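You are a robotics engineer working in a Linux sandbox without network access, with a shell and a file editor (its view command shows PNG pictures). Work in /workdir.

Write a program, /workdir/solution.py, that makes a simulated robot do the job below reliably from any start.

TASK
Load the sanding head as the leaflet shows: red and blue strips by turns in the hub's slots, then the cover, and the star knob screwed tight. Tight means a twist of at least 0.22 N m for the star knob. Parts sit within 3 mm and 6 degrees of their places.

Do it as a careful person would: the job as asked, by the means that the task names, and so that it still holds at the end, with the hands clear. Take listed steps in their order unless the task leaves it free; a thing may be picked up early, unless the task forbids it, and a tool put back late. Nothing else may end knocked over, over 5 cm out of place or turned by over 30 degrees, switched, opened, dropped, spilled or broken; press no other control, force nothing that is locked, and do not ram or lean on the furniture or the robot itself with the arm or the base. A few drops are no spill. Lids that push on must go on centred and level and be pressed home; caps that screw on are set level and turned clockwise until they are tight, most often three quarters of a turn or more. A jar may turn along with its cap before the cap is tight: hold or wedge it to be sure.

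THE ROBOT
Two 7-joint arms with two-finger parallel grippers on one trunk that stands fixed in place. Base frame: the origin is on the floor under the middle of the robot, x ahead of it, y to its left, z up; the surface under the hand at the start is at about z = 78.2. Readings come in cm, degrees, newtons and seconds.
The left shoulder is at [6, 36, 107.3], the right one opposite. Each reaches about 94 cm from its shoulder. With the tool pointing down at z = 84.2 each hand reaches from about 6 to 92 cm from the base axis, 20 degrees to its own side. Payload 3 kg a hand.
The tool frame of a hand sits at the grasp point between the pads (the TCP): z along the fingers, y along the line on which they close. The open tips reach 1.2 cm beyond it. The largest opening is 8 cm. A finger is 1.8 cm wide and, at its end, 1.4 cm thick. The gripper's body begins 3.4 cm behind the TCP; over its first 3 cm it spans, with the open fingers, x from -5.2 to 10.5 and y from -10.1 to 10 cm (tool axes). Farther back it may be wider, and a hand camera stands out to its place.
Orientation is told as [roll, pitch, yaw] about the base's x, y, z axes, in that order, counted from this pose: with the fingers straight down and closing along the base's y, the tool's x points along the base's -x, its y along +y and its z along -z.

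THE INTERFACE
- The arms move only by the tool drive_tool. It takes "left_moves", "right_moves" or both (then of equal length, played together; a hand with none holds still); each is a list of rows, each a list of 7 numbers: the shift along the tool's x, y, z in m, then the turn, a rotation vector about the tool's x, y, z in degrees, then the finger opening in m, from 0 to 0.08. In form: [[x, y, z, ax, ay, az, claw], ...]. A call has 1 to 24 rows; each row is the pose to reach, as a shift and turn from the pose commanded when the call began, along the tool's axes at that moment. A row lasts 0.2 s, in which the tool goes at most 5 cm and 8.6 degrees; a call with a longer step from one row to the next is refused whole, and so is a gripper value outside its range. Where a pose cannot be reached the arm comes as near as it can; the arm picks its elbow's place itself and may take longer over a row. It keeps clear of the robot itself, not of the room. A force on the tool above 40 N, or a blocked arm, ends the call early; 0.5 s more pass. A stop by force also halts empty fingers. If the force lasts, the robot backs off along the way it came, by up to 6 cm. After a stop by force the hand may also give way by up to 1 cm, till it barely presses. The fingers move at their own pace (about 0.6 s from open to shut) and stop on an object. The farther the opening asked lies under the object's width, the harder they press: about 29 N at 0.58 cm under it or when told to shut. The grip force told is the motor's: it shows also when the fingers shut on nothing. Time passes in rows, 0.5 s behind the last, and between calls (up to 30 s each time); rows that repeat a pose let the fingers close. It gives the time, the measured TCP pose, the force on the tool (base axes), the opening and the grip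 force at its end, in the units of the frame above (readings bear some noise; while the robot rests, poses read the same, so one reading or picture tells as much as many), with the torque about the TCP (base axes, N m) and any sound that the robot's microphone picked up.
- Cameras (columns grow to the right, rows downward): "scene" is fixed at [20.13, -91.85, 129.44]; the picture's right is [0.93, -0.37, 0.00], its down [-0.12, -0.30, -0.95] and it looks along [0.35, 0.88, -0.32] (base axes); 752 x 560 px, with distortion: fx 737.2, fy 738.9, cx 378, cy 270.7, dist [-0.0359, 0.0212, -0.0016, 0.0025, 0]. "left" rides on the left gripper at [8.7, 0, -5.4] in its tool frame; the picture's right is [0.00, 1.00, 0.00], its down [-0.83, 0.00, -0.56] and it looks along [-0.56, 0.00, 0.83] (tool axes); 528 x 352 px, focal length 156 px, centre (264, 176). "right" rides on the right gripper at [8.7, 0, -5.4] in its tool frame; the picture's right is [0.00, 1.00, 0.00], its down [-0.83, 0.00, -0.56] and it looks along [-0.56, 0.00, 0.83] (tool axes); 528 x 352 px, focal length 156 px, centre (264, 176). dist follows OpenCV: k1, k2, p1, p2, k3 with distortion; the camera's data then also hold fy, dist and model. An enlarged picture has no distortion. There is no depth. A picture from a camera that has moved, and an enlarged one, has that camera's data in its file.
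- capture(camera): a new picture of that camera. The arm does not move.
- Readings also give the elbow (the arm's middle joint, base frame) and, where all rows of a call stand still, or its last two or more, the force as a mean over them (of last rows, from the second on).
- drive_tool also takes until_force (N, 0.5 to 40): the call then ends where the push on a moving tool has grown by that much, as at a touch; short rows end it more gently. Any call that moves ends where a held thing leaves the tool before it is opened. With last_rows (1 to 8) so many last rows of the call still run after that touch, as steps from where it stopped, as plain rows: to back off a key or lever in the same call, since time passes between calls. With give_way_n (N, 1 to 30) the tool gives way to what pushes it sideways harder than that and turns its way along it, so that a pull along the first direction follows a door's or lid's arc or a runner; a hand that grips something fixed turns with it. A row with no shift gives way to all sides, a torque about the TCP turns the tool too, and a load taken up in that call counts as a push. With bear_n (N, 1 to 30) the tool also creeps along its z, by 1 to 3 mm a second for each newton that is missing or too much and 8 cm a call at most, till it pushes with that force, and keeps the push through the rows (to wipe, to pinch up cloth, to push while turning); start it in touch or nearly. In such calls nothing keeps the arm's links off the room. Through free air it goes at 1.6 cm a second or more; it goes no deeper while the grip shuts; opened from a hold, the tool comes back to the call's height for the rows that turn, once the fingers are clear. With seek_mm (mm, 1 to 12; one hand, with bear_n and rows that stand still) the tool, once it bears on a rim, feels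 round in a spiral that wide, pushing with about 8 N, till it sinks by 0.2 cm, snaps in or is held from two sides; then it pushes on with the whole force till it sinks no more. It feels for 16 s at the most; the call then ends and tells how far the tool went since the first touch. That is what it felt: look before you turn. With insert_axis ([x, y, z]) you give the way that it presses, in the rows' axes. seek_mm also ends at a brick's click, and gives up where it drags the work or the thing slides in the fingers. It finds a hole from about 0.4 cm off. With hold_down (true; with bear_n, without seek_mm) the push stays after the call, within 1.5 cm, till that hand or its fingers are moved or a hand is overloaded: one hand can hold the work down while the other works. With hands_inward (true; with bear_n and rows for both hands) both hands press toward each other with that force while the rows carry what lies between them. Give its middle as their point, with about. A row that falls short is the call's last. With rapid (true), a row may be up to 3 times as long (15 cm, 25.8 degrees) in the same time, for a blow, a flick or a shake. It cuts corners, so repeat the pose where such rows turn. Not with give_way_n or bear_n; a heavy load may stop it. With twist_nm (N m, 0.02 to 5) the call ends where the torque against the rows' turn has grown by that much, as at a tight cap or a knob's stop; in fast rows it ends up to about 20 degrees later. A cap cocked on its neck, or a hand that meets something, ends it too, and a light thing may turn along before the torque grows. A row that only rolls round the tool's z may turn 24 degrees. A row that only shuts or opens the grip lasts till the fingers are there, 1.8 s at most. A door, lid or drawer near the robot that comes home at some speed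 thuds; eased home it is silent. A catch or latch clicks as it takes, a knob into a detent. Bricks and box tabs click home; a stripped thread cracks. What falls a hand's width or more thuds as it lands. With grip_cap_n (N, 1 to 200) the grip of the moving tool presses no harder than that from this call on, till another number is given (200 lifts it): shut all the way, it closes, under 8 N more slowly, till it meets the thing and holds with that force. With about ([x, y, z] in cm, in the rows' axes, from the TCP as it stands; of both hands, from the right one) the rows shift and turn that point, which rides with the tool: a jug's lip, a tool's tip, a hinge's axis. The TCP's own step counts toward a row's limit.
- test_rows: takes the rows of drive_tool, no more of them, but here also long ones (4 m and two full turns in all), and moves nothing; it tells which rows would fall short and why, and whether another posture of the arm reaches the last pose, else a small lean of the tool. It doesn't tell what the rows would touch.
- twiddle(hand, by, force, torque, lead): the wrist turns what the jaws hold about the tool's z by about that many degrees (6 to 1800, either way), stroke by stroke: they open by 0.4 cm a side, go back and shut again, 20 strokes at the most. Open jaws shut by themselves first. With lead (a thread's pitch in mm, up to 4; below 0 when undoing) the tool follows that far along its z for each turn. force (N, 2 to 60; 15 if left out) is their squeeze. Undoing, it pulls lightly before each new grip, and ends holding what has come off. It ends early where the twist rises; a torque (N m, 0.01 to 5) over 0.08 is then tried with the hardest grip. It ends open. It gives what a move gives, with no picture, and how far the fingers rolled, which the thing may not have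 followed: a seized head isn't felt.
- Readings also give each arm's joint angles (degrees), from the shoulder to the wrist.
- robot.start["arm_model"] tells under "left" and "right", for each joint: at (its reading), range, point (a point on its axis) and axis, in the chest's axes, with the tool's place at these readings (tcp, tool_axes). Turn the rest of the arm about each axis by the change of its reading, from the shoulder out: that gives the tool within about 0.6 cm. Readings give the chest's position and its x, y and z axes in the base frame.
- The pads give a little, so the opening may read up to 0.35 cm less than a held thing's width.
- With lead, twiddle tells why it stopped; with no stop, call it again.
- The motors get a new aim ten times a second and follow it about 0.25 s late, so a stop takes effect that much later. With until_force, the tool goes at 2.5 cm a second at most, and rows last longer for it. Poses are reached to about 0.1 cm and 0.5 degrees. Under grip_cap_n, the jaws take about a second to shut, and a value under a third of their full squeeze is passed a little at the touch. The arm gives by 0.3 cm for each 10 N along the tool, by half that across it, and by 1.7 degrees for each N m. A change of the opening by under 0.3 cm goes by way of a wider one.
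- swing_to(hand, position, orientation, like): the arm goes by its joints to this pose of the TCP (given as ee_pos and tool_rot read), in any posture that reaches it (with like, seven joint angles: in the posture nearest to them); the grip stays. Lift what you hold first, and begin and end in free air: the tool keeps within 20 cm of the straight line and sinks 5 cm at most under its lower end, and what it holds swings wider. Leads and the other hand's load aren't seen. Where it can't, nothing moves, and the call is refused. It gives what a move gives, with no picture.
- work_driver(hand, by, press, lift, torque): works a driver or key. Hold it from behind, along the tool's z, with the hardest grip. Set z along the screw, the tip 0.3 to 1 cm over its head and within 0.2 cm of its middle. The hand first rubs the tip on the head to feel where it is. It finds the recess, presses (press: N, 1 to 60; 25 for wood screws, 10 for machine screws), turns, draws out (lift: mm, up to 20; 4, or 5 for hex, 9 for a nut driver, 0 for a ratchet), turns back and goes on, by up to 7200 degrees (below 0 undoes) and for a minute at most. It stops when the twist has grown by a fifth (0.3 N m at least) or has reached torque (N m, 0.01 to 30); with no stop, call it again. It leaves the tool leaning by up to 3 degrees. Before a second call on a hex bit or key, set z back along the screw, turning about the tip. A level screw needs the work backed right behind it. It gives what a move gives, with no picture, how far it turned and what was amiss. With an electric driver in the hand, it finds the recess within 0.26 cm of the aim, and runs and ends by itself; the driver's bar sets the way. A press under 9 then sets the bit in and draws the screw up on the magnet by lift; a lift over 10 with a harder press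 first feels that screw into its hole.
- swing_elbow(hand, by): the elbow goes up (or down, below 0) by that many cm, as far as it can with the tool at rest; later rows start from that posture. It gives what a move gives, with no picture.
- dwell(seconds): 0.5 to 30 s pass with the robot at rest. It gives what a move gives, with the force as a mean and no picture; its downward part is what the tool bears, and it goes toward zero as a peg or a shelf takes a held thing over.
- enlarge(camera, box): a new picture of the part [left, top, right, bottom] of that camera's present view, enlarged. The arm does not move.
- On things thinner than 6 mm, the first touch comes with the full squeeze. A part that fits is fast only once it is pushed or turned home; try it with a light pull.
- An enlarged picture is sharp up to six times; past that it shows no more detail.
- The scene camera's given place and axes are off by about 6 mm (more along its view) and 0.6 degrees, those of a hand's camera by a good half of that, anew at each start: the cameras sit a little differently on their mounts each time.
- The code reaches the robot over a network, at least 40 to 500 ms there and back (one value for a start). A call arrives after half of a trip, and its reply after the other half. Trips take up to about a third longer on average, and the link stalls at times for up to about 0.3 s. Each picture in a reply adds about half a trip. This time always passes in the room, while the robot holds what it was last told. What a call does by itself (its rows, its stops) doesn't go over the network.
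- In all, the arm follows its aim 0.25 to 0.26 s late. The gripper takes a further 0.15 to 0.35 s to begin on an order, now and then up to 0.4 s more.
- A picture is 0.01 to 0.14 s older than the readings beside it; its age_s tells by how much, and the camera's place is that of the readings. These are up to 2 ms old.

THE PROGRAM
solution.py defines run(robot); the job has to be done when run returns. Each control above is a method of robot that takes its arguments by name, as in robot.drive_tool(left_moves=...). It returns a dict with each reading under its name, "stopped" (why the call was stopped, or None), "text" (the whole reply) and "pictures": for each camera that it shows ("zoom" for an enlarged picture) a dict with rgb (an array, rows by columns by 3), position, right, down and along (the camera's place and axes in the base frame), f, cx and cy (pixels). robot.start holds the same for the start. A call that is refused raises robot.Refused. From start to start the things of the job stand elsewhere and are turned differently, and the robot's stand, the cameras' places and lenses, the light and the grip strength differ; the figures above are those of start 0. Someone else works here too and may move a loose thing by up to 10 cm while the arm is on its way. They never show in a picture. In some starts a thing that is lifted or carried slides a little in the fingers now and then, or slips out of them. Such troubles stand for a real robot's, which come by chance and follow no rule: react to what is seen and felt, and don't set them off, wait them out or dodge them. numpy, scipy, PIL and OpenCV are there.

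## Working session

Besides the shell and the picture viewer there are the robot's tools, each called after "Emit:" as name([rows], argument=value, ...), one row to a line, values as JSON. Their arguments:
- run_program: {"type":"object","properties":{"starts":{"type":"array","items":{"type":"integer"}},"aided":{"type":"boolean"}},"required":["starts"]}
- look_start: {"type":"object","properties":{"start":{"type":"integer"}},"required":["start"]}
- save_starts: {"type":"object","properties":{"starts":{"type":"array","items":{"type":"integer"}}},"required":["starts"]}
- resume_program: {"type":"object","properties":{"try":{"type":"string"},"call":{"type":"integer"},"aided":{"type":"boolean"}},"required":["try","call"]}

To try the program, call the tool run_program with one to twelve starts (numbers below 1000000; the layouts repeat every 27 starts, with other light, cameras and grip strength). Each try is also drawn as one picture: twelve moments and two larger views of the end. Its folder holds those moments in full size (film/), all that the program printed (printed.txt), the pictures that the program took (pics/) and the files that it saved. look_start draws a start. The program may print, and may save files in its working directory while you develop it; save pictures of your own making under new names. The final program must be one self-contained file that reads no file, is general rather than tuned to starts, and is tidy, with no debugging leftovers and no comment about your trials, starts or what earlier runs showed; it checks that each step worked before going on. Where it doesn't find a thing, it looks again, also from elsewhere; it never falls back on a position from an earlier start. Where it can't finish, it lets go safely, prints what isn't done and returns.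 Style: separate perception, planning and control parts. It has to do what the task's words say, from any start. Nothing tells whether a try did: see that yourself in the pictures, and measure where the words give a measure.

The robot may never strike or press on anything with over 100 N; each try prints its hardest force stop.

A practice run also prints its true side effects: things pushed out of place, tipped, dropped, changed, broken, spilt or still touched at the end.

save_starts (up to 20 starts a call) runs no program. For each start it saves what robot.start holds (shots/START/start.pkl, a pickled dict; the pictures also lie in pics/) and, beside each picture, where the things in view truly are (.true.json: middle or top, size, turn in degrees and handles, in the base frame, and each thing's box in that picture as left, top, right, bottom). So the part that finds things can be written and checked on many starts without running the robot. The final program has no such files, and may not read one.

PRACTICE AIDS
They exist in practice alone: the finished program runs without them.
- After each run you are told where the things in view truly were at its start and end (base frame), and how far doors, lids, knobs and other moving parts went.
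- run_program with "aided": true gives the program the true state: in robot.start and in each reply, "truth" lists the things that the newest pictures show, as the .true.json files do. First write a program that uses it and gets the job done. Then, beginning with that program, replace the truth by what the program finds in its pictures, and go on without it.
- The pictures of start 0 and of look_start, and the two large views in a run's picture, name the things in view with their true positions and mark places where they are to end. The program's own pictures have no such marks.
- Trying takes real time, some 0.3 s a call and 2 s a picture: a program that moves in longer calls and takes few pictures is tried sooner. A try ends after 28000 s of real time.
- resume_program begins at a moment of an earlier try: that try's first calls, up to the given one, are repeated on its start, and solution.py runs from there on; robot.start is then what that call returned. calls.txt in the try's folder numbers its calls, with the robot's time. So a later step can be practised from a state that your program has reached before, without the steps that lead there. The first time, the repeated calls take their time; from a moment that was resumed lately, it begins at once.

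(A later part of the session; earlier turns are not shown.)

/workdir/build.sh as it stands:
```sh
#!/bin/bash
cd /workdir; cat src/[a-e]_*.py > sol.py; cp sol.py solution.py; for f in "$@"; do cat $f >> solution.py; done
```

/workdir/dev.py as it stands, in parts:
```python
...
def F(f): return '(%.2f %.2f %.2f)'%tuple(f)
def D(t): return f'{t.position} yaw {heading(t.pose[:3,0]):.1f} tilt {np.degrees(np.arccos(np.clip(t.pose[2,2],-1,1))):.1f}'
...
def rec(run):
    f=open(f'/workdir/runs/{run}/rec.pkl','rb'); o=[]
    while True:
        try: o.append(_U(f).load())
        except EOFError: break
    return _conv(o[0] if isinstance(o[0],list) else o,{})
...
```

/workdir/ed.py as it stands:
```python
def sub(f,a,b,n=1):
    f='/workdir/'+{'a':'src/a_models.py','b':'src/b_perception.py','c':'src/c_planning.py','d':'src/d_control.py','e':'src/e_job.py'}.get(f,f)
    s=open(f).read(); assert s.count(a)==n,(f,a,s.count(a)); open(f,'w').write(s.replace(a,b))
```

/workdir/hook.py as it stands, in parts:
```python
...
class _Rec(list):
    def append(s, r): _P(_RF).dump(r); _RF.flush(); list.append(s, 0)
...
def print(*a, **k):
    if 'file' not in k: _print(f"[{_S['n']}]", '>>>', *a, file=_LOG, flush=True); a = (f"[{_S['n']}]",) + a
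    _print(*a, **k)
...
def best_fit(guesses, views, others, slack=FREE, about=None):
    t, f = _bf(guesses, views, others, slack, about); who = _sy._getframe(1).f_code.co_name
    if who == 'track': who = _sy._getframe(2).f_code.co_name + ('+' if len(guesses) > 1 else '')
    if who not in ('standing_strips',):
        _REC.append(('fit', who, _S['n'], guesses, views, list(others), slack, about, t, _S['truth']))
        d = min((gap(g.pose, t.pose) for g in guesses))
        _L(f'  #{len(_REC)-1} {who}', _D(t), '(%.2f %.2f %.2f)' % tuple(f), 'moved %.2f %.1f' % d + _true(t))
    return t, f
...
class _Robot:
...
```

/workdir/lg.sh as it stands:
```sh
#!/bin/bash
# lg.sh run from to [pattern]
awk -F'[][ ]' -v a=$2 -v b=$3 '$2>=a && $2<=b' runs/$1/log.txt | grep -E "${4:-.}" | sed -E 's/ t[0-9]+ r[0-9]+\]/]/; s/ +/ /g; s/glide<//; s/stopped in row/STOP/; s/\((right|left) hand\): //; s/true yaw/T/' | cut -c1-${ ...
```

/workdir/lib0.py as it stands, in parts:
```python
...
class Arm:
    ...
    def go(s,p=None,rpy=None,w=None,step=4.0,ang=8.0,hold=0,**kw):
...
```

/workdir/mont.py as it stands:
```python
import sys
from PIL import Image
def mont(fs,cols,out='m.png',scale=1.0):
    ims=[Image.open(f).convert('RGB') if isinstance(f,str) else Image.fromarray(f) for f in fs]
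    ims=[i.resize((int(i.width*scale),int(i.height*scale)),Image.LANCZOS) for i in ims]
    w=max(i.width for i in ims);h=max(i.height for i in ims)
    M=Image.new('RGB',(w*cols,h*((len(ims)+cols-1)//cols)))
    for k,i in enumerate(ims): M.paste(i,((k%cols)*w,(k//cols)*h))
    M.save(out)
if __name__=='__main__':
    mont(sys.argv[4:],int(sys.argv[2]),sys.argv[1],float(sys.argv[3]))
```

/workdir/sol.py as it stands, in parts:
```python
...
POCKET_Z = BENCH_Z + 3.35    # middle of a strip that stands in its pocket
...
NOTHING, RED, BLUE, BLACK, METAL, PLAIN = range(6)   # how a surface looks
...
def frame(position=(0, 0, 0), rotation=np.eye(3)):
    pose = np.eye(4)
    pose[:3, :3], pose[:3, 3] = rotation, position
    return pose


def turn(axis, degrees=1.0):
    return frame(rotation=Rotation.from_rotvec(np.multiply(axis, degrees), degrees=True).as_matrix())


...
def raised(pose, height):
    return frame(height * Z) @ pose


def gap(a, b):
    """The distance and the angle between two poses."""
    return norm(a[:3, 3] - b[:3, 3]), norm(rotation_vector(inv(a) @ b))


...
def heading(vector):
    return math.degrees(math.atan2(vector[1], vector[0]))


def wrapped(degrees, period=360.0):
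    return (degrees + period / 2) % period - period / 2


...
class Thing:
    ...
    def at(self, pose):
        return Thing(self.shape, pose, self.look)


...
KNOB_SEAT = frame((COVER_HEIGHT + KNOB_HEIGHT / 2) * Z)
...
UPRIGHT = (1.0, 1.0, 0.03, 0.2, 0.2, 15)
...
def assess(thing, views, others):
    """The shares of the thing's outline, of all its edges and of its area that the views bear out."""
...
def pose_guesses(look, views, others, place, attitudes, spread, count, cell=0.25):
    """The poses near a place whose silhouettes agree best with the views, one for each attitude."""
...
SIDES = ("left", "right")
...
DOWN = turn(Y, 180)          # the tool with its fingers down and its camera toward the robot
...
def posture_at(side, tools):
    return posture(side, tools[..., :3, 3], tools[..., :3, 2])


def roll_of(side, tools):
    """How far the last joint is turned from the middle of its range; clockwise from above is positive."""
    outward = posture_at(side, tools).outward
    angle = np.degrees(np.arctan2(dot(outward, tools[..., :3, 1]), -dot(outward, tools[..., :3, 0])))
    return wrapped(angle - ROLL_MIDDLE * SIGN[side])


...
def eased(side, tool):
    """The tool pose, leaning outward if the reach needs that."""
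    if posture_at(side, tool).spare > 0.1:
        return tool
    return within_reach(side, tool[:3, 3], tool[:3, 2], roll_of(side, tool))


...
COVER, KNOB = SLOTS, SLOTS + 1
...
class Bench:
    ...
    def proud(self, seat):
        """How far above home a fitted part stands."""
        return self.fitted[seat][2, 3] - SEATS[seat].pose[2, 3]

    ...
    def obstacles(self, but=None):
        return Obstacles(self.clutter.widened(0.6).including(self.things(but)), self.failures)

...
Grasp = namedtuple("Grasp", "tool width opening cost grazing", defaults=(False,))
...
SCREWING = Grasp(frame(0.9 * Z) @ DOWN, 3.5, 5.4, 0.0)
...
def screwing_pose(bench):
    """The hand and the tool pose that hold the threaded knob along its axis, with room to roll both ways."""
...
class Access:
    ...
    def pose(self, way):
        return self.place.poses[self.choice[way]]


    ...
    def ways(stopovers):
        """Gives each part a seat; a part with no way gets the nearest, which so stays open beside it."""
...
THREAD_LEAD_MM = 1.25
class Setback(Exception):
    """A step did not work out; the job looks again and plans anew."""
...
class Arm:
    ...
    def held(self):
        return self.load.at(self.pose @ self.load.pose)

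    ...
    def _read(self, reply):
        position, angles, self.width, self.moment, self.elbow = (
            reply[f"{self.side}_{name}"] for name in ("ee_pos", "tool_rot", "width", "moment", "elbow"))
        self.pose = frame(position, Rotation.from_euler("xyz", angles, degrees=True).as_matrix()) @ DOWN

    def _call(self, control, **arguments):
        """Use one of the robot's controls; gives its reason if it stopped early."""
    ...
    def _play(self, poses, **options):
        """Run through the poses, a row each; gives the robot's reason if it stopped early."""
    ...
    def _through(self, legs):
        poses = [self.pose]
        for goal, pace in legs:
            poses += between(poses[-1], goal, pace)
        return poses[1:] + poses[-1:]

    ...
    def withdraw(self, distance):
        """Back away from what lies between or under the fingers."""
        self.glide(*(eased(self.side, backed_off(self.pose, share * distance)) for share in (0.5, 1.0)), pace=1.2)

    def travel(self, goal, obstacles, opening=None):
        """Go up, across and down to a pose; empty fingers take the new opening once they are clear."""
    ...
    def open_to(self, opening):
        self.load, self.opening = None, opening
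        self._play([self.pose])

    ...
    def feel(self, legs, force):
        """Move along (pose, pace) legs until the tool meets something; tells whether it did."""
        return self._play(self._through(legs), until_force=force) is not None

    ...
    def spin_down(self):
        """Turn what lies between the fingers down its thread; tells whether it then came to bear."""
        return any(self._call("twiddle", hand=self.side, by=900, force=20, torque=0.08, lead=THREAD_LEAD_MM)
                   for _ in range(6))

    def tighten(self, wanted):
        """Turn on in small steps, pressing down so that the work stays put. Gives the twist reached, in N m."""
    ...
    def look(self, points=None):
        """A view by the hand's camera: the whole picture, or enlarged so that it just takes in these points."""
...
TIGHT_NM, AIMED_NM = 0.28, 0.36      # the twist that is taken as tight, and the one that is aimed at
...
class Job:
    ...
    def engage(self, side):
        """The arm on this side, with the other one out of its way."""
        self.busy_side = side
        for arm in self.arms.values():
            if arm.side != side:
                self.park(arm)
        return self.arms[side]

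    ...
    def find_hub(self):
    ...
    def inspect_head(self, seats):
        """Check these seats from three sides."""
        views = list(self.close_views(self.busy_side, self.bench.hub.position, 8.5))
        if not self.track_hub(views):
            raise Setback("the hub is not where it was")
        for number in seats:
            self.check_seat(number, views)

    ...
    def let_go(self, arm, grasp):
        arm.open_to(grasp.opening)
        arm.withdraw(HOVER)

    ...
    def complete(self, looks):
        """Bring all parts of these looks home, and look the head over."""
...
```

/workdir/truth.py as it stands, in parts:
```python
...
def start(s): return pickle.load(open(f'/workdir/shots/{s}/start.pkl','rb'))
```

```bash
cd /workdir; for r in runs/01[67]_* runs/021_*; do [ -f $r/log.txt ] && echo "$(basename $r) $(grep -E 'feel<screw|spin_down' $r/log.txt | sed -E 's/.* ([lr]) [0-9]+ \[([^]]*)\].*q7 (-?[0-9]+) elb ([0-9]+).*/\1(\2) q\3 e\4/' | tr -d ',' | tr '\n' ' ')"; done; sed -n '293,299p' runs/021_start75/calls.txt | cut -c1-400
```

```text
016_start16 
016_start2 r(67.68 0.04 91.17) q-22 e122 r(67.53 -0.07 90.84) q86 e127 r(67.48 -0.0 90.77) q-123 e125 r(67.51 0.02 90.74) q-45 e126 l(67.59 -0.13 90.83) q-3 e126 l(67.57 0.0 90.74) q-45 e126 l(67.7 -0.0 90.72) q-45 e126 l(67.56 -0.03 90.54) q-125 e125 
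016_start3 r(77.62 -0.09 91.27) q-75 e111 r(77.26 -0.29 90.95) q91 e111 r(77.25 -0.15 90.8) q-32 e111 r(77.24 -0.2 90.58) q-23 e111 r(77.4 -0.04 90.52) q-77 e111 
016_start7 
017_start27 
017_start28 
017_start31 l(72.5 9.95 91.21) q-87 e124 l(72.49 10.02 90.95) q-95 e120 l(72.51 9.96 90.85) q-74 e119 l(72.52 9.98 90.62) q-82 e119 l(72.51 9.98 90.57) q-41 e118 
017_start32 
017_start34 r(67.56 -5.0 91.36) q-58 e128 r(67.51 -5.01 91.36) q21 e127 r(67.65 -5.08 91.12) q-33 e128 r(67.6 -5.02 91.17) q5 e129 r(67.59 -5.0 91.07) q-3 e128 r(67.62 -4.97 91.01) q-3 e128 r(67.61 -5.01 90.73) q-39 e128 
017_start35 
017_start36 l(67.41 4.89 91.37) q-84 e126 l(67.51 4.98 91.14) q-204 e125 l(67.47 4.98 90.79) q-205 e125 l(67.45 5.02 90.51) q-33 e120 
017_start40 l(67.31 0.03 91.39) q-61 e125 l(67.54 -0.05 91.22) q-195 e123 l(67.52 -0.01 91.14) q-149 e122 l(67.52 -0.02 90.87) q-197 e123 l(67.49 0.02 90.61) q-78 e119 
017_start41 l(72.44 10.3 91.39) q-42 e124 l(72.49 9.99 91.26) q-78 e120 l(72.53 9.96 91.05) q-79 e119 l(72.54 10.0 90.9) q-146 e121 l(72.51 9.96 90.88) q-111 e119 
017_start43 
017_start44 r(72.27 -5.06 91.22) q-48 e125 r(72.49 -4.98 91.08) q-12 e125 r(72.5 -5.0 90.9) q44 e125 r(72.47 -5.01 90.55) q46 e125 r(72.45 -5.04 90.53) q-42 e125 l(72.43 -4.97 90.65) q-32 e115 l(72.54 -4.93 90.58) q-35 e114 
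017_start48 
021_start54 l(67.36 10.0 91.33) q-92 e126 l(67.52 9.99 91.18) q-198 e128 l(67.52 10.0 91.04) q-85 e123 l(67.47 9.89 90.71) q-122 e125 l(67.51 9.97 90.65) q-42 e121 
021_start55 r(77.53 -9.98 91.3) q-42 e120 r(77.48 -10.01 91.11) q91 e122 r(77.48 -9.98 90.81) q91 e122 r(77.49 -9.98 90.77) q-25 e122 r(77.46 -10.1 90.67) q-49 e122 
021_start59 l(72.55 5.22 91.28) q-55 e124 l(72.44 4.98 91.22) q-140 e124 l(72.47 4.96 90.9) q-141 e123 l(72.49 4.97 90.69) q-84 e124 l(72.48 4.98 90.66) q-168 e123 
021_start62 r(67.52 -0.03 91.31) q-68 e122 r(67.46 -0.02 91.11) q-24 e119 r(67.45 0.09 90.84) q-24 e119 r(67.49 0.03 90.71) q-26 e119 r(67.47 -0.01 90.54) q-68 e120 
021_start70 r(77.44 -10.06 91.15) q-76 e117 r(77.51 -10.09 90.95) q-19 e115 r(77.46 -10.12 90.83) q100 e113 r(77.51 -10.17 90.7) q-20 e115 r(77.49 -10.13 90.57) q42 e114 
021_start75 r(77.53 -0.39 91.28) q-58 e114 r(77.59 -0.45 91.22) q-19 e114 r(77.63 -0.53 91.1) q37 e113 r(77.44 -0.99 91.13) q-22 e114 r(77.04 -2.01 91.0) q104 e117 r(77.1 -2.0 91.04) q-45 e116 
293 855.4 s twiddle
294 927.0 s twiddle
295 990.7 s twiddle
296 1051.6 s twiddle
297 1074.5 s twiddle
298 1076.5 s drive_tool
299 1078.8 s drive_tool
```

```bash
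cd /workdir && cat resume.py; cat x5.py; cat > x6.py <<'E'

def _run(robot):
    job=Job(robot); arm=job.arms['right']
    print('spare',posture_at('right',arm.pose).spare, arm.pose[:3,2])
    for k in range(12):
        o=robot.twiddle(hand='right',by=240,force=20,torque=0.08,lead=1.25); arm._read(o)
        print(arm.pose[:3,3], np.degrees(arm.pose[:2,2]), o['right_joint angles'], o['time_s'], o['stopped'])
        if k==0: print(o['text'][:600])
        if o['stopped']: break
E
./build.sh hook.py x6.py
```

```text
# resume.py run planrecord -> res.py (append after hook.py)
from dev import *
import sys,zlib,base64
R=rec(sys.argv[1]); r=R[int(sys.argv[2])]; assert r[0]=='plan'; b=r[3]
st=dict(middle=b.get('middle',b['hub'].position).tolist(),hub=b['hub'].pose.tolist(),boards=[([k for k,v in BOARDS.items() if v is t.shape][0],t.pose.tolist()) for t in b['boards']],loose=[(int(t.look),t.pose.tolist()) for t in b['loose']],pockets=[p.tolist() for p in b['pockets']],fitted={int(k):v.tolist() for k,v in b['fitted'].items()},clutter=base64.b64encode(zlib.compress(b['clutter'].heights.tobytes())).decode(),mount={k:v.tolist() for k,v in r[5].items()})
open('res.py','w').write(f'''
_ST={st!r}
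def _restore(self):
    b=self.bench; A=np.array; import zlib,base64
    b.hub=Thing(HUB,A(_ST['hub']),METAL); b.boards=[Thing(BOARDS[k],A(p)) for k,p in _ST['boards']]; b.loose=[part(k,A(p)) for k,p in _ST['loose']]
    b.middle=A(_ST['middle']); b.pockets=[A(p) for p in _ST['pockets']]; b.fitted={{k:A(v) for k,v in _ST['fitted'].items()}}
    b.clutter=Relief(np.frombuffer(zlib.decompress(base64.b64decode(_ST['clutter'])),np.float32).reshape(Relief().heights.shape).copy())
    for s,m in _ST['mount'].items(): self.arms[s].mount_error=A(m)
Job.find_hub=_restore; Job.survey=lambda self:None
_ri=_Robot.__init__
def _rinit(s,r):
    _ri(s,r); s.start=dict(r.dwell(seconds=0.5)); s.start['pictures']={{c:r.capture(camera=c)['pictures'][c] for c in SIDES}}; _S['n']={r[2]}+3
_Robot.__init__=_rinit
''')
print('call',r[2])
def _work(self):
    self.find_hub(); b=self.bench; arm=self.engage('right'); ob=b.obstacles()
    arm.travel(frame((45,-20,110))@DOWN,ob,8.0); v=arm.look()
    pl=lattice(np.arange(110,10,-.2),np.arange(60,-60,-.2),[BENCH_Z]).reshape(500,600,3); cv2.imwrite('ortho.png',sample(v.rgb,v.project(pl))[...,::-1])
    def hub():
        arm.look(); h=[x for x in (_S['truth'].get('things') if isinstance(_S['truth'],dict) else _S['truth']) if 'slotted' in x['name']][0]; print(arm.pose[:3,3],arm.width,h['centre'],h['yaw'],h['tilt']); return np.array(h['centre'])+3*Z
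    p=b.hub.position
    for z,ds in ((1.5,((-7,0,0),(-7,0,0),(0,0,0))),(2.85,((7,0,0),(7,0,0)))):
        tool=within_reach('right',p+z*Z,unit(np.array([.15,.08,-1])),-15)
        arm.travel(eased('right',raised(tool,3)),Obstacles(Relief()),3.0); arm.feel([(tool,0.3)],4); arm.open_to(0)
        arm.glide(raised(arm.pose,2.0),pace=0.3); hub()
        for d in ds: arm.glide(frame(d)@arm.pose,pace=0.8); hub()
        arm.feel([(raised(arm.pose,-2.5),0.2)],20); arm.open_to(3.0); arm.withdraw(4); p=hub()
Job.work=_work
```

Emit:
resume_program(try="021_start75", call=294)

```text
start 75: the program crashed; ended at 927 s after 0 calls; force stops 0; side effects: none; picture: runs/022_start75/film.png
truly, at the start (base frame, cm): red sanding strip middle [69.5, 13.6, 81.6], turned -89.0 degrees; blue sanding strip middle [74.1, 13.7, 81.6], turned -89.0 degrees; red sanding strip middle [83.3, 13.8, 81.6], turned -89.0 degrees; blue sanding strip middle [78.7, 13.8, 81.6], turned -89.0 degrees; red sanding strip middle [71.8, -20.2, 81.6], turned -87.0 degrees; blue sanding strip middle [87.9, 13.9, 81.6], turned -89.0 degrees; red sanding strip middle [76.4, -20.0, 81.6], turned -87.0 degrees; blue sanding strip middle [67.2, -20.4, 81.6], turned -87.0 degrees; red sanding strip middle [81.0, -19.8, 81.6], turned -87.0 degrees; blue sanding strip middle [85.6, -19.6, 81.6], turned -87.0 degrees; hub cover middle [76.1, 25.6, 79.9], turned -134.0 degrees; star knob middle [79.2, -27.4, 80.4], turned -31.0 degrees; parts board middle [76.6, -24.5, 79.3], turned -87.0 degrees; slotted hub middle [77.5, 0.0, 83.8], turned -90.0 degrees; grinder switch middle [89.8, -44.6, 85.0], slid to -0.0 (shut 0.0, open 1.2); rough wooden holder middle [97.5, -23.1, 84.1],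 turned -82.0 degrees
truly, at the end (base frame, cm): red sanding strip middle [80.8, 3.5, 84.2], turned 52.0 degrees; blue sanding strip middle [77.8, 4.7, 84.2], turned 88.0 degrees; red sanding strip middle [82.5, -2.5, 84.2], turned -20.0 degrees; blue sanding strip middle [82.6, 0.8, 84.2], turned 16.0 degrees; red sanding strip middle [72.4, -2.0, 84.2], turned -164.0 degrees; blue sanding strip middle [72.6, 1.2, 84.2], turned 160.0 degrees; red sanding strip middle [74.6, 3.8, 84.2], turned 124.0 degrees; blue sanding strip middle [74.3, -4.8, 84.2], turned -128.0 degrees; red sanding strip middle [77.3, -5.9, 84.2], turned -92.0 degrees; blue sanding strip middle [80.4, -5.1, 84.2], turned -56.0 degrees; hub cover middle [77.5, -0.6, 87.6], turned -121.0 degrees; star knob middle [77.5, -0.6, 90.2], turned -131.0 degrees; slotted hub middle [77.5, -0.6, 83.8], turned -92.0 degrees; parts board middle [78.8, 18.3, 79.3], turned -89.0 degrees; parts board middle [76.5, -24.5, 79.3], turned -87.0 degrees; sanding head leaflet middle [103.8, 10.5, 91.5], turned -87.0 degrees
truly, parts that move: grinder switch slides from 0 (shut) to 12 (open) mm: -0 at the start, -0 to -0 on the way, -0 at the end
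[0] Traceback (most recent call last):
  File "solution.py", line 2092, in run
    try: _run(_Robot(robot))
         ~~~~^^^^^^^^^^^^^^^
  File "solution.py", line 2098, in _run
    job=Job(robot); arm=job.arms['right']
  File "solution.py", line 2088, in _init
    def _init(self, robot): _ji(self, robot); _S['job'] = self
                            ~~~^^^^^^^^^^^^^
  File "solution.py", line 1600, in __init__
    self.arms = {side: Arm(robot, side) for side in SIDES}
                       ~~~^^^^^^^^^^^^^
  File "solution.py", line 1426, in __init__
    self.lens = View(robot.start["pictures"][side])
                     ~~~~~~~~~~~~~~~~~~~~~~~^^^^^^
KeyError: 'left'

Traceback (most recent call last):
  File "solution.py", line 2094, in run
    _L('mounts', [(s, a.mount_error[:3, 3], rotation_vector(a.mount_error)) for s, a in _S['job'].arms.items()])
                                                                                        ~~^^^^^^^
KeyError: 'job'
```

```bash
cd /workdir && grep -n -i -B2 -A14 'def spin\|def screw' src_v1/*.py | head -80; cat > nopic.py <<'E'

_ri=_Robot.__init__
def _rinit(s,r):
    _ri(s,r); s.start=dict(r.dwell(seconds=0.5)); s.start['pictures']={c:r.capture(camera=c)['pictures'][c] for c in SIDES}
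_Robot.__init__=_rinit
def _tr(arm,*names):
    arm.look(); T=_S['truth']; T=T.get('things') if isinstance(T,dict) else T
    return [(np.round(x['centre'],2).tolist(),x['yaw']) for n in names for x in [y for y in T if n in y['name']][:1]]
E
cat > x6.py <<'E'

def _run(robot):
    job=Job(robot); arm=job.arms['right']; side='right'
    print('spare',posture_at('right',arm.pose).spare, arm.pose[:3,2], roll_of(side,arm.pose), _tr(arm,'knob','slotted'))
    xy=arm.pose[:2,3].copy()
    for k in range(12):
        back=60*round((roll_of(side,arm.pose)+90)/60)
        tool=frame((*xy,arm.pose[2,3]))@turn(Z,heading(-arm.pose[:3,0]))@DOWN
        arm.opening=6.0
        arm._play([arm.pose]+[tool@turn(Z,-a) for a in np.arange(0,back+1,20)]+[tool@turn(Z,-back)])
        arm.open_to(0.0); r0=roll_of(side,arm.pose)
        st=arm._play([arm.pose@frame(a/360*0.125*Z)@turn(Z,a) for a in range(15,181,15)],twist_nm=0.1,give_way_n=3)
        print(arm.pose[:3,3],arm.width,'roll %.0f %.0f'%(r0,roll_of(side,arm.pose)),_S['t'],st,_tr(arm,'knob','slotted'))
        if st: break
    print(arm.tighten(0.36),_tr(arm,'knob','slotted'))
E
./build.sh hook.py nopic.py x6.py
```

```text
src_v1/c_planning.py-145-
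src_v1/c_planning.py-146-
src_v1/c_planning.py:147:def spins(step):
src_v1/c_planning.py-148-    return np.array([turn(Z, angle) for angle in range(0, 360, step)])
src_v1/c_planning.py-149-
src_v1/c_planning.py-150-
src_v1/c_planning.py-151-STRIP_FLIPS = np.array([np.eye(4), turn(X, 180)])
src_v1/c_planning.py-152-SYMMETRIES = {RED: STRIP_FLIPS, BLUE: STRIP_FLIPS, METAL: spins(15), BLACK: spins(60)}
src_v1/c_planning.py-153-RESTING_TILTS = {RED: (90,), BLUE: (90,), METAL: (0,), BLACK: (0, 59)}
src_v1/c_planning.py-154-
src_v1/c_planning.py-155-
src_v1/c_planning.py-156-def in_pocket(thing):
src_v1/c_planning.py-157-    return thing.look in (RED, BLUE) and abs(thing.pose[2, 2]) > 0.97 and abs(thing.position[2] - POCKET_Z) < 0.4
src_v1/c_planning.py-158-
src_v1/c_planning.py-159-
src_v1/c_planning.py-160-class Bench:
src_v1/c_planning.py-161-    """The hub, the boards, the loose and the fitted parts, and the heights of all else."""
--
src_v1/c_planning.py-252-
src_v1/c_planning.py-253-
src_v1/c_planning.py:254:def screws(grasp):
src_v1/c_planning.py-255-    """Whether a grasp of the knob lies along its axis and on its flats."""
src_v1/c_planning.py-256-    return grasp.tool[2, 2] < -0.999 and grasp.cost == 0
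src_v1/c_planning.py-257-
src_v1/c_planning.py-258-
src_v1/c_planning.py-259-def pose_costs(side, tools, openings, rise, leeway, obstacles):
src_v1/c_planning.py-260-    """How awkward each tool pose is, and by how much the hand has to stay above it."""
src_v1/c_planning.py-261-    low, high = posture_at(side, tools), posture_at(side, raised(tools, rise))
src_v1/c_planning.py-262-    spare, roll = np.minimum(low.spare, high.spare), np.abs(roll_of(side, tools))
src_v1/c_planning.py-263-    lean = np.degrees(np.arccos(np.clip(-tools[..., 2, 2], -1, 1)))
src_v1/c_planning.py-264-    costs = np.minimum(lean ** 2 / 400, lean / 15) + 3 * np.exp(-spare) + np.exp(-spare / 10) + (roll / 140) ** 8
src_v1/c_planning.py-265-    costs[(lean > 70) | (spare < 0.1) | (roll > ROLL_LIMIT) | (roll > 7 * low.bend)] = np.inf
src_v1/c_planning.py-266-    lifts = np.zeros(costs.shape)
src_v1/c_planning.py-267-    for index in map(tuple, np.argwhere(np.isfinite(costs))):
src_v1/c_planning.py-268-        body = body_points(tools[index], low.wrist[index])
--
src_v1/e_job.py-263-    # ---- The knob --------------------------------------------------------------
src_v1/e_job.py-264-
src_v1/e_job.py:265:    def screw_tight(self, arm, grasp):
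src_v1/e_job.py-266-        for _ in range(20):
src_v1/e_job.py-267-            if arm.twist(max(10, 125 - roll_of(arm.side, arm.pose)), 11, bear_n=5, twist_nm=0.15):
src_v1/e_job.py-268-                break
src_v1/e_job.py-269-            knob = arm.load
src_v1/e_job.py-270-            arm.open_to(grasp.opening)
src_v1/e_job.py-271-            arm.twist(-STROKE, 22)
src_v1/e_job.py-272-            arm.open_to(0.0)
src_v1/e_job.py-273-            arm.load = knob
src_v1/e_job.py-274-        arm.twist(24, 2, bear_n=20, twist_nm=TIGHT_NM)
src_v1/e_job.py-275-
src_v1/e_job.py-276-    # ---- All in order ------------------------------------------------------------
src_v1/e_job.py-277-
src_v1/e_job.py-278-    def fit_all(self, look):
src_v1/e_job.py-279-        """Bring all parts of one look to their seats."""
```

Emit:
resume_program(try="021_start75", call=294, aided=true)

```text
start 75: the program ran to its end; ended at 1023 s after 49 calls; force stops 0; side effects: head knob is still touched; picture: runs/023_start75/film.png
truly, at the start (base frame, cm): red sanding strip middle [69.5, 13.6, 81.6], turned -89.0 degrees; blue sanding strip middle [74.1, 13.7, 81.6], turned -89.0 degrees; red sanding strip middle [83.3, 13.8, 81.6], turned -89.0 degrees; blue sanding strip middle [78.7, 13.8, 81.6], turned -89.0 degrees; red sanding strip middle [71.8, -20.2, 81.6], turned -87.0 degrees; blue sanding strip middle [87.9, 13.9, 81.6], turned -89.0 degrees; red sanding strip middle [76.4, -20.0, 81.6], turned -87.0 degrees; blue sanding strip middle [67.2, -20.4, 81.6], turned -87.0 degrees; red sanding strip middle [81.0, -19.8, 81.6], turned -87.0 degrees; blue sanding strip middle [85.6, -19.6, 81.6], turned -87.0 degrees; hub cover middle [76.1, 25.6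, 79.9], turned -134.0 degrees; star knob middle [79.2, -27.4, 80.4], turned -31.0 degrees; parts board middle [76.6, -24.5, 79.3], turned -87.0 degrees; slotted hub middle [77.5, 0.0, 83.8], turned -90.0 degrees; grinder switch middle [89.8, -44.6, 85.0], slid to -0.0 (shut 0.0, open 1.2); rough wooden holder middle [97.5, -23.1, 84.1], turned -82.0 degrees
truly, at the end (base frame, cm): blue sanding strip middle [77.9, 4.8, 84.2], turned 86.0 degrees; red sanding strip middle [82.4, -2.5, 84.2], turned -22.0 degrees; blue sanding strip middle [82.7, 0.8, 84.2], turned 14.0 degrees; red sanding strip middle [72.4, -1.8, 84.2], turned -166.0 degrees; blue sanding strip middle [72.6, 1.5, 84.2], turned 158.0 degrees; red sanding strip middle [74.7, 4.0, 84.2], turned 122.0 degrees; blue sanding strip middle [74.2, -4.6, 84.2], turned -130.0 degrees; red sanding strip middle [77.2, -5.8, 84.2], turned -94.0 degrees; blue sanding strip middle [80.3, -5.0, 84.2], turned -58.0 degrees; hub cover middle [77.5, -0.6, 87.6], turned -122.0 degrees; star knob middle [77.5, -0.5, 89.7], turned -55.0 degrees; slotted hub middle [77.5, -0.5, 83.8], turned -94.0 degrees; parts board middle [78.8, 18.3, 79.3], turned -89.0 degrees; parts board middle [76.5, -24.5, 79.3], turned -87.0 degrees; sanding head leaflet middle [103.8, 10.5, 91.5], turned -87.0 degrees; rough wooden holder middle [97.5, -23.1, 84.1], turned -82.0 degrees
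truly, parts that move: grinder switch slides from 0 (shut) to 12 (open) mm: -0 at the start, -0 to -0 on the way, -0 at the end
[1] spare 0.37795078479830124 [-0.01 -0.01 -1.  ] 81.97782734242969 [([77.5, -0.6, 90.2], -131.0), ([77.5, -0.6, 83.8], -92.0)]
[5] [77.39 -0.6  90.98] 3.47 roll -98 82 937.8 None [([77.5, -0.6, 90.1], 49.0), ([77.5, -0.6, 83.8], -92.0)]
[9] [77.27 -0.61 91.02] 3.5 roll -98 82 947.0 None [([77.5, -0.6, 90.0], -131.0), ([77.5, -0.6, 83.9], -92.0)]
[13] [77.34 -0.6  90.93] 3.49 roll -98 82 957.0 None [([77.5, -0.6, 90.0], 49.0), ([77.5, -0.6, 83.8], -93.0)]
[17] [77.32 -0.57 91.01] 3.47 roll -98 82 967.5 None [([77.5, -0.6, 89.9], -131.0), ([77.5, -0.6, 83.8], -93.0)]
[21] [77.31 -0.58 91.  ] 3.49 roll -98 82 977.5 None [([77.5, -0.6, 89.9], 49.0), ([77.5, -0.6, 83.8], -92.0)]
[25] [77.26 -0.56 91.1 ] 3.47 roll -98 82 987.2 None [([77.5, -0.6, 89.8], -131.0), ([77.5, -0.6, 83.8], -92.0)]
[29] [77.27 -0.58 91.1 ] 3.48 roll -98 82 997.2 None [([77.5, -0.6, 89.7], 49.0), ([77.5, -0.6, 83.8], -92.0)]
[33] [77.47 -0.86 91.11] 3.48 roll -98 -16 1005.8 stopped in row 7 (right hand): the torque grew by the amount asked; the commanded pose is now the measured one [([77.5, -0.5, 89.7], -34.0), ([77.5, -0.5, 83.8], -93.0)]
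[46] 0.3703192769712652 [([77.5, -0.5, 89.7], -55.0), ([77.5, -0.5, 83.8], -94.0)]
[46] calls 46 robot s 1022.6 real s 304 cpu 1 MB 103
```

```bash
cd /workdir && cp -r src src_v2 && python - <<'E'
from ed import sub
sub('d','''        return self._play(self._through(legs), until_force=force) is not None
''','''        stopped = self._play(self._through(legs), until_force=force)
        if not stopped and gap(self.pose, legs[-1][0])[0] > 0.25:       # a stretched arm lags
            stopped = self._play(self._through(legs[-1:]), until_force=force)
        return stopped is not None
''')
sub('d','''    def spin_down(self):
        """Turn what lies between the fingers down its thread; tells whether it then came to bear."""
        return any(self._call("twiddle", hand=self.side, by=900, force=20, torque=0.08, lead=THREAD_LEAD_MM)
                   for _ in range(6))
''','''    def spin_down(self, tool, distance):
        """Turn the knob down its thread by strokes that begin at a tool pose; tells whether it came to bear.

        The knob has about `distance` to go. If it bears, it is still held.
        """
        sink = THREAD_LEAD * STROKE / 360
        for stroke in range(1, math.ceil(distance / sink) + 6):
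            self.open_to(0.0)
            if self.width < SCREWING.width - 0.35:
                raise Setback("the fingers did not close on the star knob")
            helix = [self.pose @ frame(share * sink * Z) @ turn(Z, share * STROKE) for share in np.arange(1, 13) / 12]
            if self._play(helix, twist_nm=0.1, give_way_n=3):
                return True
            self.open_to(SCREWING.opening)
            start = raised(tool, -min(stroke * sink, distance))
            self._play([start @ turn(Z, angle) for angle in np.linspace(STROKE, 0, 10)] + [start])
        return False
''')
sub('d','''THREAD_LEAD_MM = 1.25
''','''THREAD_LEAD = 0.125
''')
sub('c','''SCREWING = Grasp(frame(0.9 * Z) @ DOWN, 3.5, 5.4, 0.0)
''','''SCREWING = Grasp(frame(0.9 * Z) @ DOWN, 3.5, 6.0, 0.0)
STROKE = 180                 # how far the knob is turned at each grip
''')
sub('c','''    """The hand and the tool pose that hold the threaded knob along its axis, with room to roll both ways."""''','''    """The hand and the tool pose that hold the threaded knob along its axis, with room to roll on by a stroke."""''')
sub('c','''    rolls = np.array([np.abs(roll_of(side, tools)) / 60 for side in SIDES])''','''    rolls = np.array([(roll_of(side, tools) + STROKE / 2) / 50 for side in SIDES])''')
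sub('e','''            if arm.spin_down():
                arm.open_to(0.0)
                if arm.width > SCREWING.width - 0.35:
                    self.twist = arm.tighten(AIMED_NM)
''','''            if arm.spin_down(tool, max(0.0, bench.proud(KNOB))):
                self.twist = arm.tighten(AIMED_NM)
''')
sub('b','''def recognise(look, views, others, place):
    """The part that close views show near a place, in whatever attitude; or None."""
''','''def upright_guesses(colour, views, others, place):
    """A strip as it may stand in a pocket near a place: either way round."""
    attitudes = [turn(Z, yaw) for yaw in range(0, 360, 6)]
    guess, = pose_guesses(colour, views, others, np.r_[place[:2], POCKET_Z], attitudes, (2, 2, 0), 1, cell=0.2)
    return [guess, guess.at(guess.pose @ frame(-0.5 * X) @ turn(Z, 180))]


def recognise(look, views, others, place):
    """The part that close views show near a place, in whatever attitude; or None."""
''')
sub('b','''    thing, _ = best_fit(guesses, views, others)
    thing, _ = best_fit(lookalikes''','''    if look in (RED, BLUE):
        guesses += upright_guesses(look, views, others, place)
    thing, _ = best_fit(guesses, views, others)
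    thing, _ = best_fit(lookalikes''')
sub('b','''    attitudes = [turn(Z, yaw) for yaw in range(0, 360, 6)]
    for colour in (RED, BLUE):''','''    for colour in (RED, BLUE):''')
sub('b','''                guess, = pose_guesses(colour, near, [hub], place - Z, attitudes, (2, 2, 0), 1, cell=0.2)
                strip, fit = best_fit([guess, guess.at(guess.pose @ frame(-0.5 * X) @ turn(Z, 180))],
                                      near, [hub] + strips, UPRIGHT)
''','''                strip, fit = best_fit(upright_guesses(colour, near, [hub], place), near, [hub] + strips, UPRIGHT)
''')
E
./build.sh hook.py; cat dev.py; cat > t10.py <<'E'
from dev import *
import sys
for run in sys.argv[1:]:
    R=rec(run)
    for k,r in enumerate(R):
        if r[0]=='recognise' and r[3][0] in (RED,BLUE):
            t=recognise(*r[3]); print(run,k,r[3][3],t and (D(t),F(assess(t,r[3][1],r[3][2]))))
E
python t10.py 021_start75
```

```text
from sol import *
import pickle,time
from mont import mont
from lib0 import rot_of
from truth import truth,start
np.set_printoptions(precision=2,suppress=True,linewidth=170)
def oldview(x,fix=np.zeros(6)):
    side=x[1]; r=x[2]; pics=x[3]['pictures']; tool=frame(r[side+'_ee_pos'],rot_of(r[side+'_tool_rot']))
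    v=View(pics.get('zoom') or pics[side],nudge(fix),gripper_things(tool,r[side+'_width'])); v.tool=tool; return v
def overlay(v,things,others=(),k=2):
    im=cv2.resize(v.rgb,None,fx=k,fy=k,interpolation=cv2.INTER_CUBIC)
    for t in things:
        _,px,_,side=visible_edges(t,v,[o for o in list(others)+list(things) if o is not t])
        for p,s in zip(px,side): cv2.circle(im,tuple(np.round((p+.5)*k-.5).astype(int).tolist()),1 if k>1 else 0,(0,255,0) if s else (255,255,0),-1)
    return im
def F(f): return '(%.2f %.2f %.2f)'%tuple(f)
def D(t): return f'{t.position} yaw {heading(t.pose[:3,0]):.1f} tilt {np.degrees(np.arccos(np.clip(t.pose[2,2],-1,1))):.1f}'
def reliefim(r): return cv2.applyColorMap(np.clip((r.heights-77)*14,0,255).astype(np.uint8),cv2.COLORMAP_TURBO)[...,::-1].copy()
_SH = {'hub': HUB, 'finger': FINGER, 'palm': PALM, **{f's{k}': v for k, v in SHAPES.items()}, **{f'b{k}': v for k, v in BOARDS.items()}}
class _U(pickle.Unpickler):
    def persistent_load(self,k): return _SH[k]
def _conv(o,memo):
    if id(o) in memo: return memo[id(o)]
    r=o
    if isinstance(o,dict):
        d={k:_conv(v,memo) for k,v in o.items()}; k=d.pop('_',None); r=d
        if k in('View','Thing'): r=object.__new__(globals()[k]); r.__dict__.update(d)
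        elif k=='Relief': r=Relief(np.where(d['heights']<78.3,np.float32(BENCH_Z),d['heights'].astype(np.float32)))
    elif isinstance(o,(list,tuple)): r=type(o)(_conv(v,memo) for v in o)
    memo[id(o)]=r; return r
def rec(run):
    f=open(f'/workdir/runs/{run}/rec.pkl','rb'); o=[]
    while True:
        try: o.append(_U(f).load())
        except EOFError: break
    return _conv(o[0] if isinstance(o[0],list) else o,{})
def evim(v,look): return np.repeat(((v.evidence(look)+1)*127).astype(np.uint8)[...,None],3,2)
021_start75 68 [88.03 14.43 81.7 ] ('[88.04 13.93 81.57] yaw -89.4 tilt 0.3', '(0.99 0.92 0.98)')
021_start75 74 [87.53 13.93 83.2 ] ('[88.04 13.91 81.54] yaw -89.3 tilt 0.3', '(0.98 0.91 0.98)')
```

```bash
cd /workdir && python resume.py 021_start75 101 && cat > x7.py <<'E'

def _tr(arm,*names):
    arm.look(); T=_S['truth']; T=T.get('things') if isinstance(T,dict) else T
    return [x['yaw'] for n in names for x in [y for y in T if n in y['name']][:1]]
def _work(self):
    self.find_hub(); b=self.bench; b.loose=[]; arm=self.engage('right'); arm.withdraw(4.5)
    b.fitted[KNOB]=KNOB_SEAT; self.inspect_head([KNOB]); self.complete((BLACK,))
    side,tool=screwing_pose(b); arm=self.engage(side)
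    arm.travel(eased(side,raised(tool,2.5)),b.obstacles(),6.0); arm.feel([(tool,0.3)],4); arm.open_to(0); p=arm.pose
    for a in (0,2,4,6,8,4,0,-2,-4,-6,-8,-12,-16,-24,-32,-40):
        arm._play([p@turn(Z,a)]*3,bear_n=3); print(a,round(-arm.pose[:3,2]@arm.moment,2),_tr(arm,'knob','slotted'))
Job.work=_work
E
./build.sh hook.py res.py x7.py
```

```text
call 267
```

Emit:
resume_program(try="021_start75", call=294, aided=true)

```text
start 75: the program ran to its end; ended at 1115 s after 104 calls; force stops 0; side effects: head knob is still touched; picture: runs/024_start75/film.png
truly, at the start (base frame, cm): red sanding strip middle [69.5, 13.6, 81.6], turned -89.0 degrees; blue sanding strip middle [74.1, 13.7, 81.6], turned -89.0 degrees; red sanding strip middle [83.3, 13.8, 81.6], turned -89.0 degrees; blue sanding strip middle [78.7, 13.8, 81.6], turned -89.0 degrees; red sanding strip middle [71.8, -20.2, 81.6], turned -87.0 degrees; blue sanding strip middle [87.9, 13.9, 81.6], turned -89.0 degrees; red sanding strip middle [76.4, -20.0, 81.6], turned -87.0 degrees; blue sanding strip middle [67.2, -20.4, 81.6], turned -87.0 degrees; red sanding strip middle [81.0, -19.8, 81.6], turned -87.0 degrees; blue sanding strip middle [85.6, -19.6, 81.6], turned -87.0 degrees; hub cover middle [76.1, 25.6, 79.9], turned -134.0 degrees; star knob middle [79.2, -27.4, 80.4], turned -31.0 degrees; parts board middle [76.6, -24.5, 79.3], turned -87.0 degrees; slotted hub middle [77.5, 0.0, 83.8], turned -90.0 degrees; grinder switch middle [89.8, -44.6, 85.0], slid to -0.0 (shut 0.0, open 1.2); rough wooden holder middle [97.5, -23.1, 84.1], turned -82.0 degrees
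truly, at the end (base frame, cm): red sanding strip middle [46.1, -53.1, 97.7], turned -36.0 degrees; blue sanding strip middle [47.2, -50.0, 97.7], turned 0.0 degrees; red sanding strip middle [40.2, -55.0, 97.7], turned -108.0 degrees; blue sanding strip middle [43.5, -55.0, 97.7], turned -72.0 degrees; red sanding strip middle [40.3, -44.9, 97.7], turned 108.0 degrees; blue sanding strip middle [43.6, -44.9, 97.7], turned 72.0 degrees; red sanding strip middle [46.2, -46.9, 97.7], turned 36.0 degrees; blue sanding strip middle [37.6, -46.8, 97.7], turned 144.0 degrees; red sanding strip middle [36.6, -49.9, 97.7], turned 180.0 degrees; blue sanding strip middle [37.6, -53.0, 97.7], turned -144.0 degrees; hub cover middle [41.9, -49.9, 101.0], turned 151.0 degrees; star knob middle [41.9, -49.9, 103.1], turned -96.0 degrees; slotted hub middle [41.9, -50.0, 97.3], turned 180.0 degrees; rough wooden holder middle [73.5, 42.0, 81.4], turned -160.0 degrees; speed dial middle [78.9, -46.8, 80.7], turned to 90.0 degrees (shut 0.0, open 180.0)
truly, parts that move: grinder switch slides from 0 (shut) to 12 (open) mm: -0 at the start, -0 to -0 on the way, -0 at the end; speed dial turns from 0 (shut) to 180 (open) degrees: 90 at the start, 90 to 90 on the way, 90 at the end
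[339] 0 0.1 [-52.0, -93.0]
[341] 2 0.22 [-53.0, -93.0]
[343] 4 -0.01 [-56.0, -95.0]
[345] 6 0.3 [-57.0, -95.0]
[347] 8 0.31 [-60.0, -96.0]
[349] 4 -0.24 [-57.0, -95.0]
[351] 0 -0.13 [-52.0, -95.0]
[353] -2 -0.17 [-50.0, -95.0]
[355] -4 -0.24 [-48.0, -94.0]
[357] -6 -0.1 [-46.0, -94.0]
[359] -8 -0.19 [-44.0, -94.0]
[361] -12 -0.09 [-40.0, -94.0]
[363] -16 -0.08 [-36.0, -94.0]
[365] -24 -0.02 [-28.0, -94.0]
[367] -32 0.03 [-20.0, -94.0]
[369] -40 0.01 [-12.0, -93.0]
[371] Done: all parts are home, and the star knob is tightened to 0.39 N m.
[371] calls 371 robot s 1115.1 real s 370 cpu 7 MB 146
```

```bash
cd /workdir && W=170 ./lg.sh 024_start75 300 325 'tighten|spin_down<' | tail -16; grep -n "" runs/024_start75/calls.txt | sed -n '1,2p;330,340p'
```

```text
[304] open_to<spin_down<screw_tight r 1 [77.46, -0.64, 90.7] e [-0.01 -0.01 0. ] w 3.48 F [0.4, 0.0, -0.1] M [-0.03, 0.01, 0.01] q7 -136 elb 114 
[305] spin_down<screw_tight r 12 [77.6, -0.65, 90.61] e [ 0.14 -0.01 -0.03] w 3.48 F [4.0, -0.2, 0.6] M [0.02, 0.02, -0.05] q7 37 elb 114 
[306] open_to<spin_down<screw_tight r 1 [77.52, -0.59, 90.62] e [-0.08 0.06 0.01] w 5.96 F [-0.5, 0.0, 0.0] M [-0.03, -0.02, -0.01] q7 37 elb 115 
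[307] spin_down<screw_tight r 11 [77.53, -0.72, 90.58] e [ 0.02 -0.08 -0.02] w 5.96 F [-0.1, 0.8, -0.7] M [-0.02, 0.01, -0.03] q7 -137 elb 114 
[308] open_to<spin_down<screw_tight r 1 [77.54, -0.64, 90.6] e [0.01 0.08 0.02] w 3.48 F [-1.8, 2.5, 0.0] M [0.17, 0.15, 0.01] q7 -137 elb 114 
[309] spin_down<screw_tight r 12 [77.53, -0.65, 90.57] e [-0.01 -0.01 0.03] w 3.48 F [0.0, -0.3, 0.8] M [-0.01, 0.0, 0.02] q7 -56 elb 115 STOP 7 the torque grew by 
[310] tighten<screw_tight r 8 [77.53, -0.65, 90.57] e [0. 0. 0.] w 3.48 F [-5.5, -3.4, 18.1] M [-0.14, 0.26, 0.05] q7 -56 elb 114 
[311] tighten<screw_tight r 3 [77.53, -0.65, 90.57] e [0. 0. 0.] w 3.48 F [-3.6, -2.0, 19.8] M [-0.19, 0.32, 0.1] q7 -54 elb 114 
[312] tighten<screw_tight r 3 [77.53, -0.65, 90.57] e [0. 0. 0.] w 3.48 F [-4.0, -2.9, 20.7] M [-0.16, 0.35, 0.13] q7 -52 elb 115 
[313] tighten<screw_tight r 3 [77.53, -0.65, 90.57] e [0. 0. 0.] w 3.48 F [-3.4, -1.5, 19.9] M [-0.18, 0.36, 0.15] q7 -51 elb 115 
[314] tighten<screw_tight r 3 [77.53, -0.65, 90.57] e [0. 0. 0.] w 3.48 F [-5.1, -1.9, 19.5] M [-0.16, 0.26, 0.22] q7 -49 elb 115 
[315] tighten<screw_tight r 3 [77.53, -0.65, 90.56] e [ 0. 0. -0.01] w 3.48 F [-3.5, -2.1, 18.2] M [-0.11, 0.31, 0.23] q7 -47 elb 115 
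[316] tighten<screw_tight r 3 [77.54, -0.65, 90.56] e [0.01 0. 0. ] w 3.48 F [-6.9, -3.5, 19.4] M [-0.2, 0.1, 0.27] q7 -45 elb 115 
[317] tighten<screw_tight r 3 [77.54, -0.64, 90.56] e [0. 0.01 0. ] w 3.48 F [-11.7, -4.5, 20.2] M [-0.12, -0.1, 0.34] q7 -43 elb 115 
[318] tighten<screw_tight r 3 [77.54, -0.64, 90.55] e [ 0. 0. -0.01] w 3.48 F [-10.8, -5.8, 20.8] M [-0.19, 0.0, 0.39] q7 -41 elb 115 
[319] tighten<screw_tight r 3 [77.55, -0.65, 90.55] e [ 0.01 -0.01 0. ] w 3.47 F [-10.3, -5.6, 19.4] M [-0.19, -0.07, 0.39] q7 -40 elb 115 
1:1 4.1 s drive_tool
2:2 9.1 s drive_tool
330:330 1007.8 s drive_tool
331:331 1009.8 s drive_tool
332:332 1012.9 s drive_tool
333:333 1014.2 s drive_tool
334:334 1017.1 s drive_tool
335:335 1019.0 s drive_tool
336:336 1021.1 s drive_tool
337:337 1023.4 s drive_tool
338:338 1024.7 s drive_tool
339:339 1026.0 s drive_tool
340:340 1027.3 s drive_tool
```

```bash
cd /workdir && cat > x7.py <<'E'

def _tr(arm,*names):
    arm.robot.capture(camera='right'); T=_S['truth']; T=T.get('things') if isinstance(T,dict) else T
    return [x['yaw'] for n in names for x in [y for y in T if n in y['name']][:1]]
def _work(self):
    self.find_hub(); b=self.bench; b.loose=[]; arm=self.engage('right'); arm.withdraw(4.5)
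    b.fitted[KNOB]=KNOB_SEAT; self.inspect_head([KNOB])
    side,tool=screwing_pose(b); arm=self.engage(side)
    arm.travel(eased(side,raised(tool,2.5)),b.obstacles(),6.0); arm.feel([(tool,0.3)],4); arm.spin_down(tool,b.proud(KNOB))
    def go(step,n,bear):
        out=[]
        k=dict(bear_n=bear) if bear else {}
        if bear: arm._play([arm.pose]*8,**k)
        for _ in range(n):
            arm._play([arm.pose@turn(Z,step*a) for a in (.33,.67,1,1,1)],**k); t=-arm.pose[:3,2]@arm.moment; kn,h=_tr(arm,'knob','slotted'); out.append('%d/%d:%.2f'%(wrapped(kn-h),h,t))
        print('step',step,'bear',bear,' '.join(out))
    go(-10,2,1); go(4,14,1); go(4,16,30); go(-5,16,30)
    self.let_go(arm,SCREWING)
Job.work=_work
E
./build.sh hook.py res.py x7.py
```

```text
(no output)
```

Emit:
resume_program(try="021_start75", call=294, aided=true)

```text
start 75: the program ran to its end; ended at 1136 s after 146 calls; force stops 2, the hardest at 40 N; side effects: none; picture: runs/025_start75/film.png
truly, at the start (base frame, cm): red sanding strip middle [69.5, 13.6, 81.6], turned -89.0 degrees; blue sanding strip middle [74.1, 13.7, 81.6], turned -89.0 degrees; red sanding strip middle [83.3, 13.8, 81.6], turned -89.0 degrees; blue sanding strip middle [78.7, 13.8, 81.6], turned -89.0 degrees; red sanding strip middle [71.8, -20.2, 81.6], turned -87.0 degrees; blue sanding strip middle [87.9, 13.9, 81.6], turned -89.0 degrees; red sanding strip middle [76.4, -20.0, 81.6], turned -87.0 degrees; blue sanding strip middle [67.2, -20.4, 81.6], turned -87.0 degrees; red sanding strip middle [81.0, -19.8, 81.6], turned -87.0 degrees; blue sanding strip middle [85.6, -19.6, 81.6], turned -87.0 degrees; hub cover middle [76.1, 25.6, 79.9], turned -134.0 degrees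; star knob middle [79.2, -27.4, 80.4], turned -31.0 degrees; parts board middle [76.6, -24.5, 79.3], turned -87.0 degrees; slotted hub middle [77.5, 0.0, 83.8], turned -90.0 degrees; grinder switch middle [89.8, -44.6, 85.0], slid to -0.0 (shut 0.0, open 1.2); rough wooden holder middle [97.5, -23.1, 84.1], turned -82.0 degrees
truly, at the end (base frame, cm): red sanding strip middle [82.1, 3.2, 84.2], turned 37.0 degrees; blue sanding strip middle [79.4, 5.0, 84.2], turned 73.0 degrees; red sanding strip middle [82.2, -3.1, 84.2], turned -35.0 degrees; blue sanding strip middle [83.2, 0.1, 84.2], turned 1.0 degrees; red sanding strip middle [72.6, -0.1, 84.2], turned -179.0 degrees; blue sanding strip middle [73.5, 3.0, 84.2], turned 145.0 degrees; red sanding strip middle [76.2, 5.0, 84.2], turned 109.0 degrees; blue sanding strip middle [73.6, -3.2, 84.2], turned -144.0 degrees; red sanding strip middle [76.3, -5.1, 84.2], turned -107.0 degrees; blue sanding strip middle [79.7, -5.0, 84.2], turned -70.0 degrees; hub cover middle [77.9, 0.0, 87.6], turned -135.0 degrees; star knob middle [77.9, 0.0, 89.7], turned -107.0 degrees; rough wooden holder middle [73.5, 42.0, 81.4], turned -160.0 degrees
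truly, parts that move: grinder switch slides from 0 (shut) to 12 (open) mm: -0 at the start, -0 to -0 on the way, -0 at the end
[314] step -10 bear 1 67/-93:-0.00 77/-93:-0.00
[343] step 4 bear 1 73/-93:-0.00 69/-93:-0.00 65/-93:-0.03 61/-93:0.07 57/-93:0.08 53/-93:0.05 49/-93:0.14 45/-93:0.17 41/-93:0.15 38/-93:0.37 34/-93:0.39 32/-95:0.34 29/-96:0.47 28/-99:0.01
[376] step 4 bear 30 26/-100:0.59 23/-100:0.83 20/-100:0.78 17/-100:1.03 14/-100:1.11 10/-100:1.16 7/-101:0.83 4/-101:1.27 0/-101:1.49 -2/-102:1.50 -3/-102:1.26 -3/-103:1.23 -4/-104:0.12 -4/-106:0.63 -5/-108:1.07 -4/-110:0.01
[409] step -5 bear 30 -4/-109:-0.11 -4/-109:0.03 -4/-109:-0.59 -3/-109:-1.17 -4/-108:-1.23 -3/-108:-0.74 -2/-108:-0.89 -2/-108:-1.01 -1/-108:-1.02 0/-108:-0.44 0/-108:-0.41 0/-108:-0.15 0/-108:-0.28 0/-107:-0.29 0/-107:-0.45 0/-107:-0.70
[411] Giving up: the right arm fell short by 2.6 cm and 2 degrees.
[413] Not done: star knob.
[413] calls 413 robot s 1135.8 real s 590 cpu 4 MB 145
```

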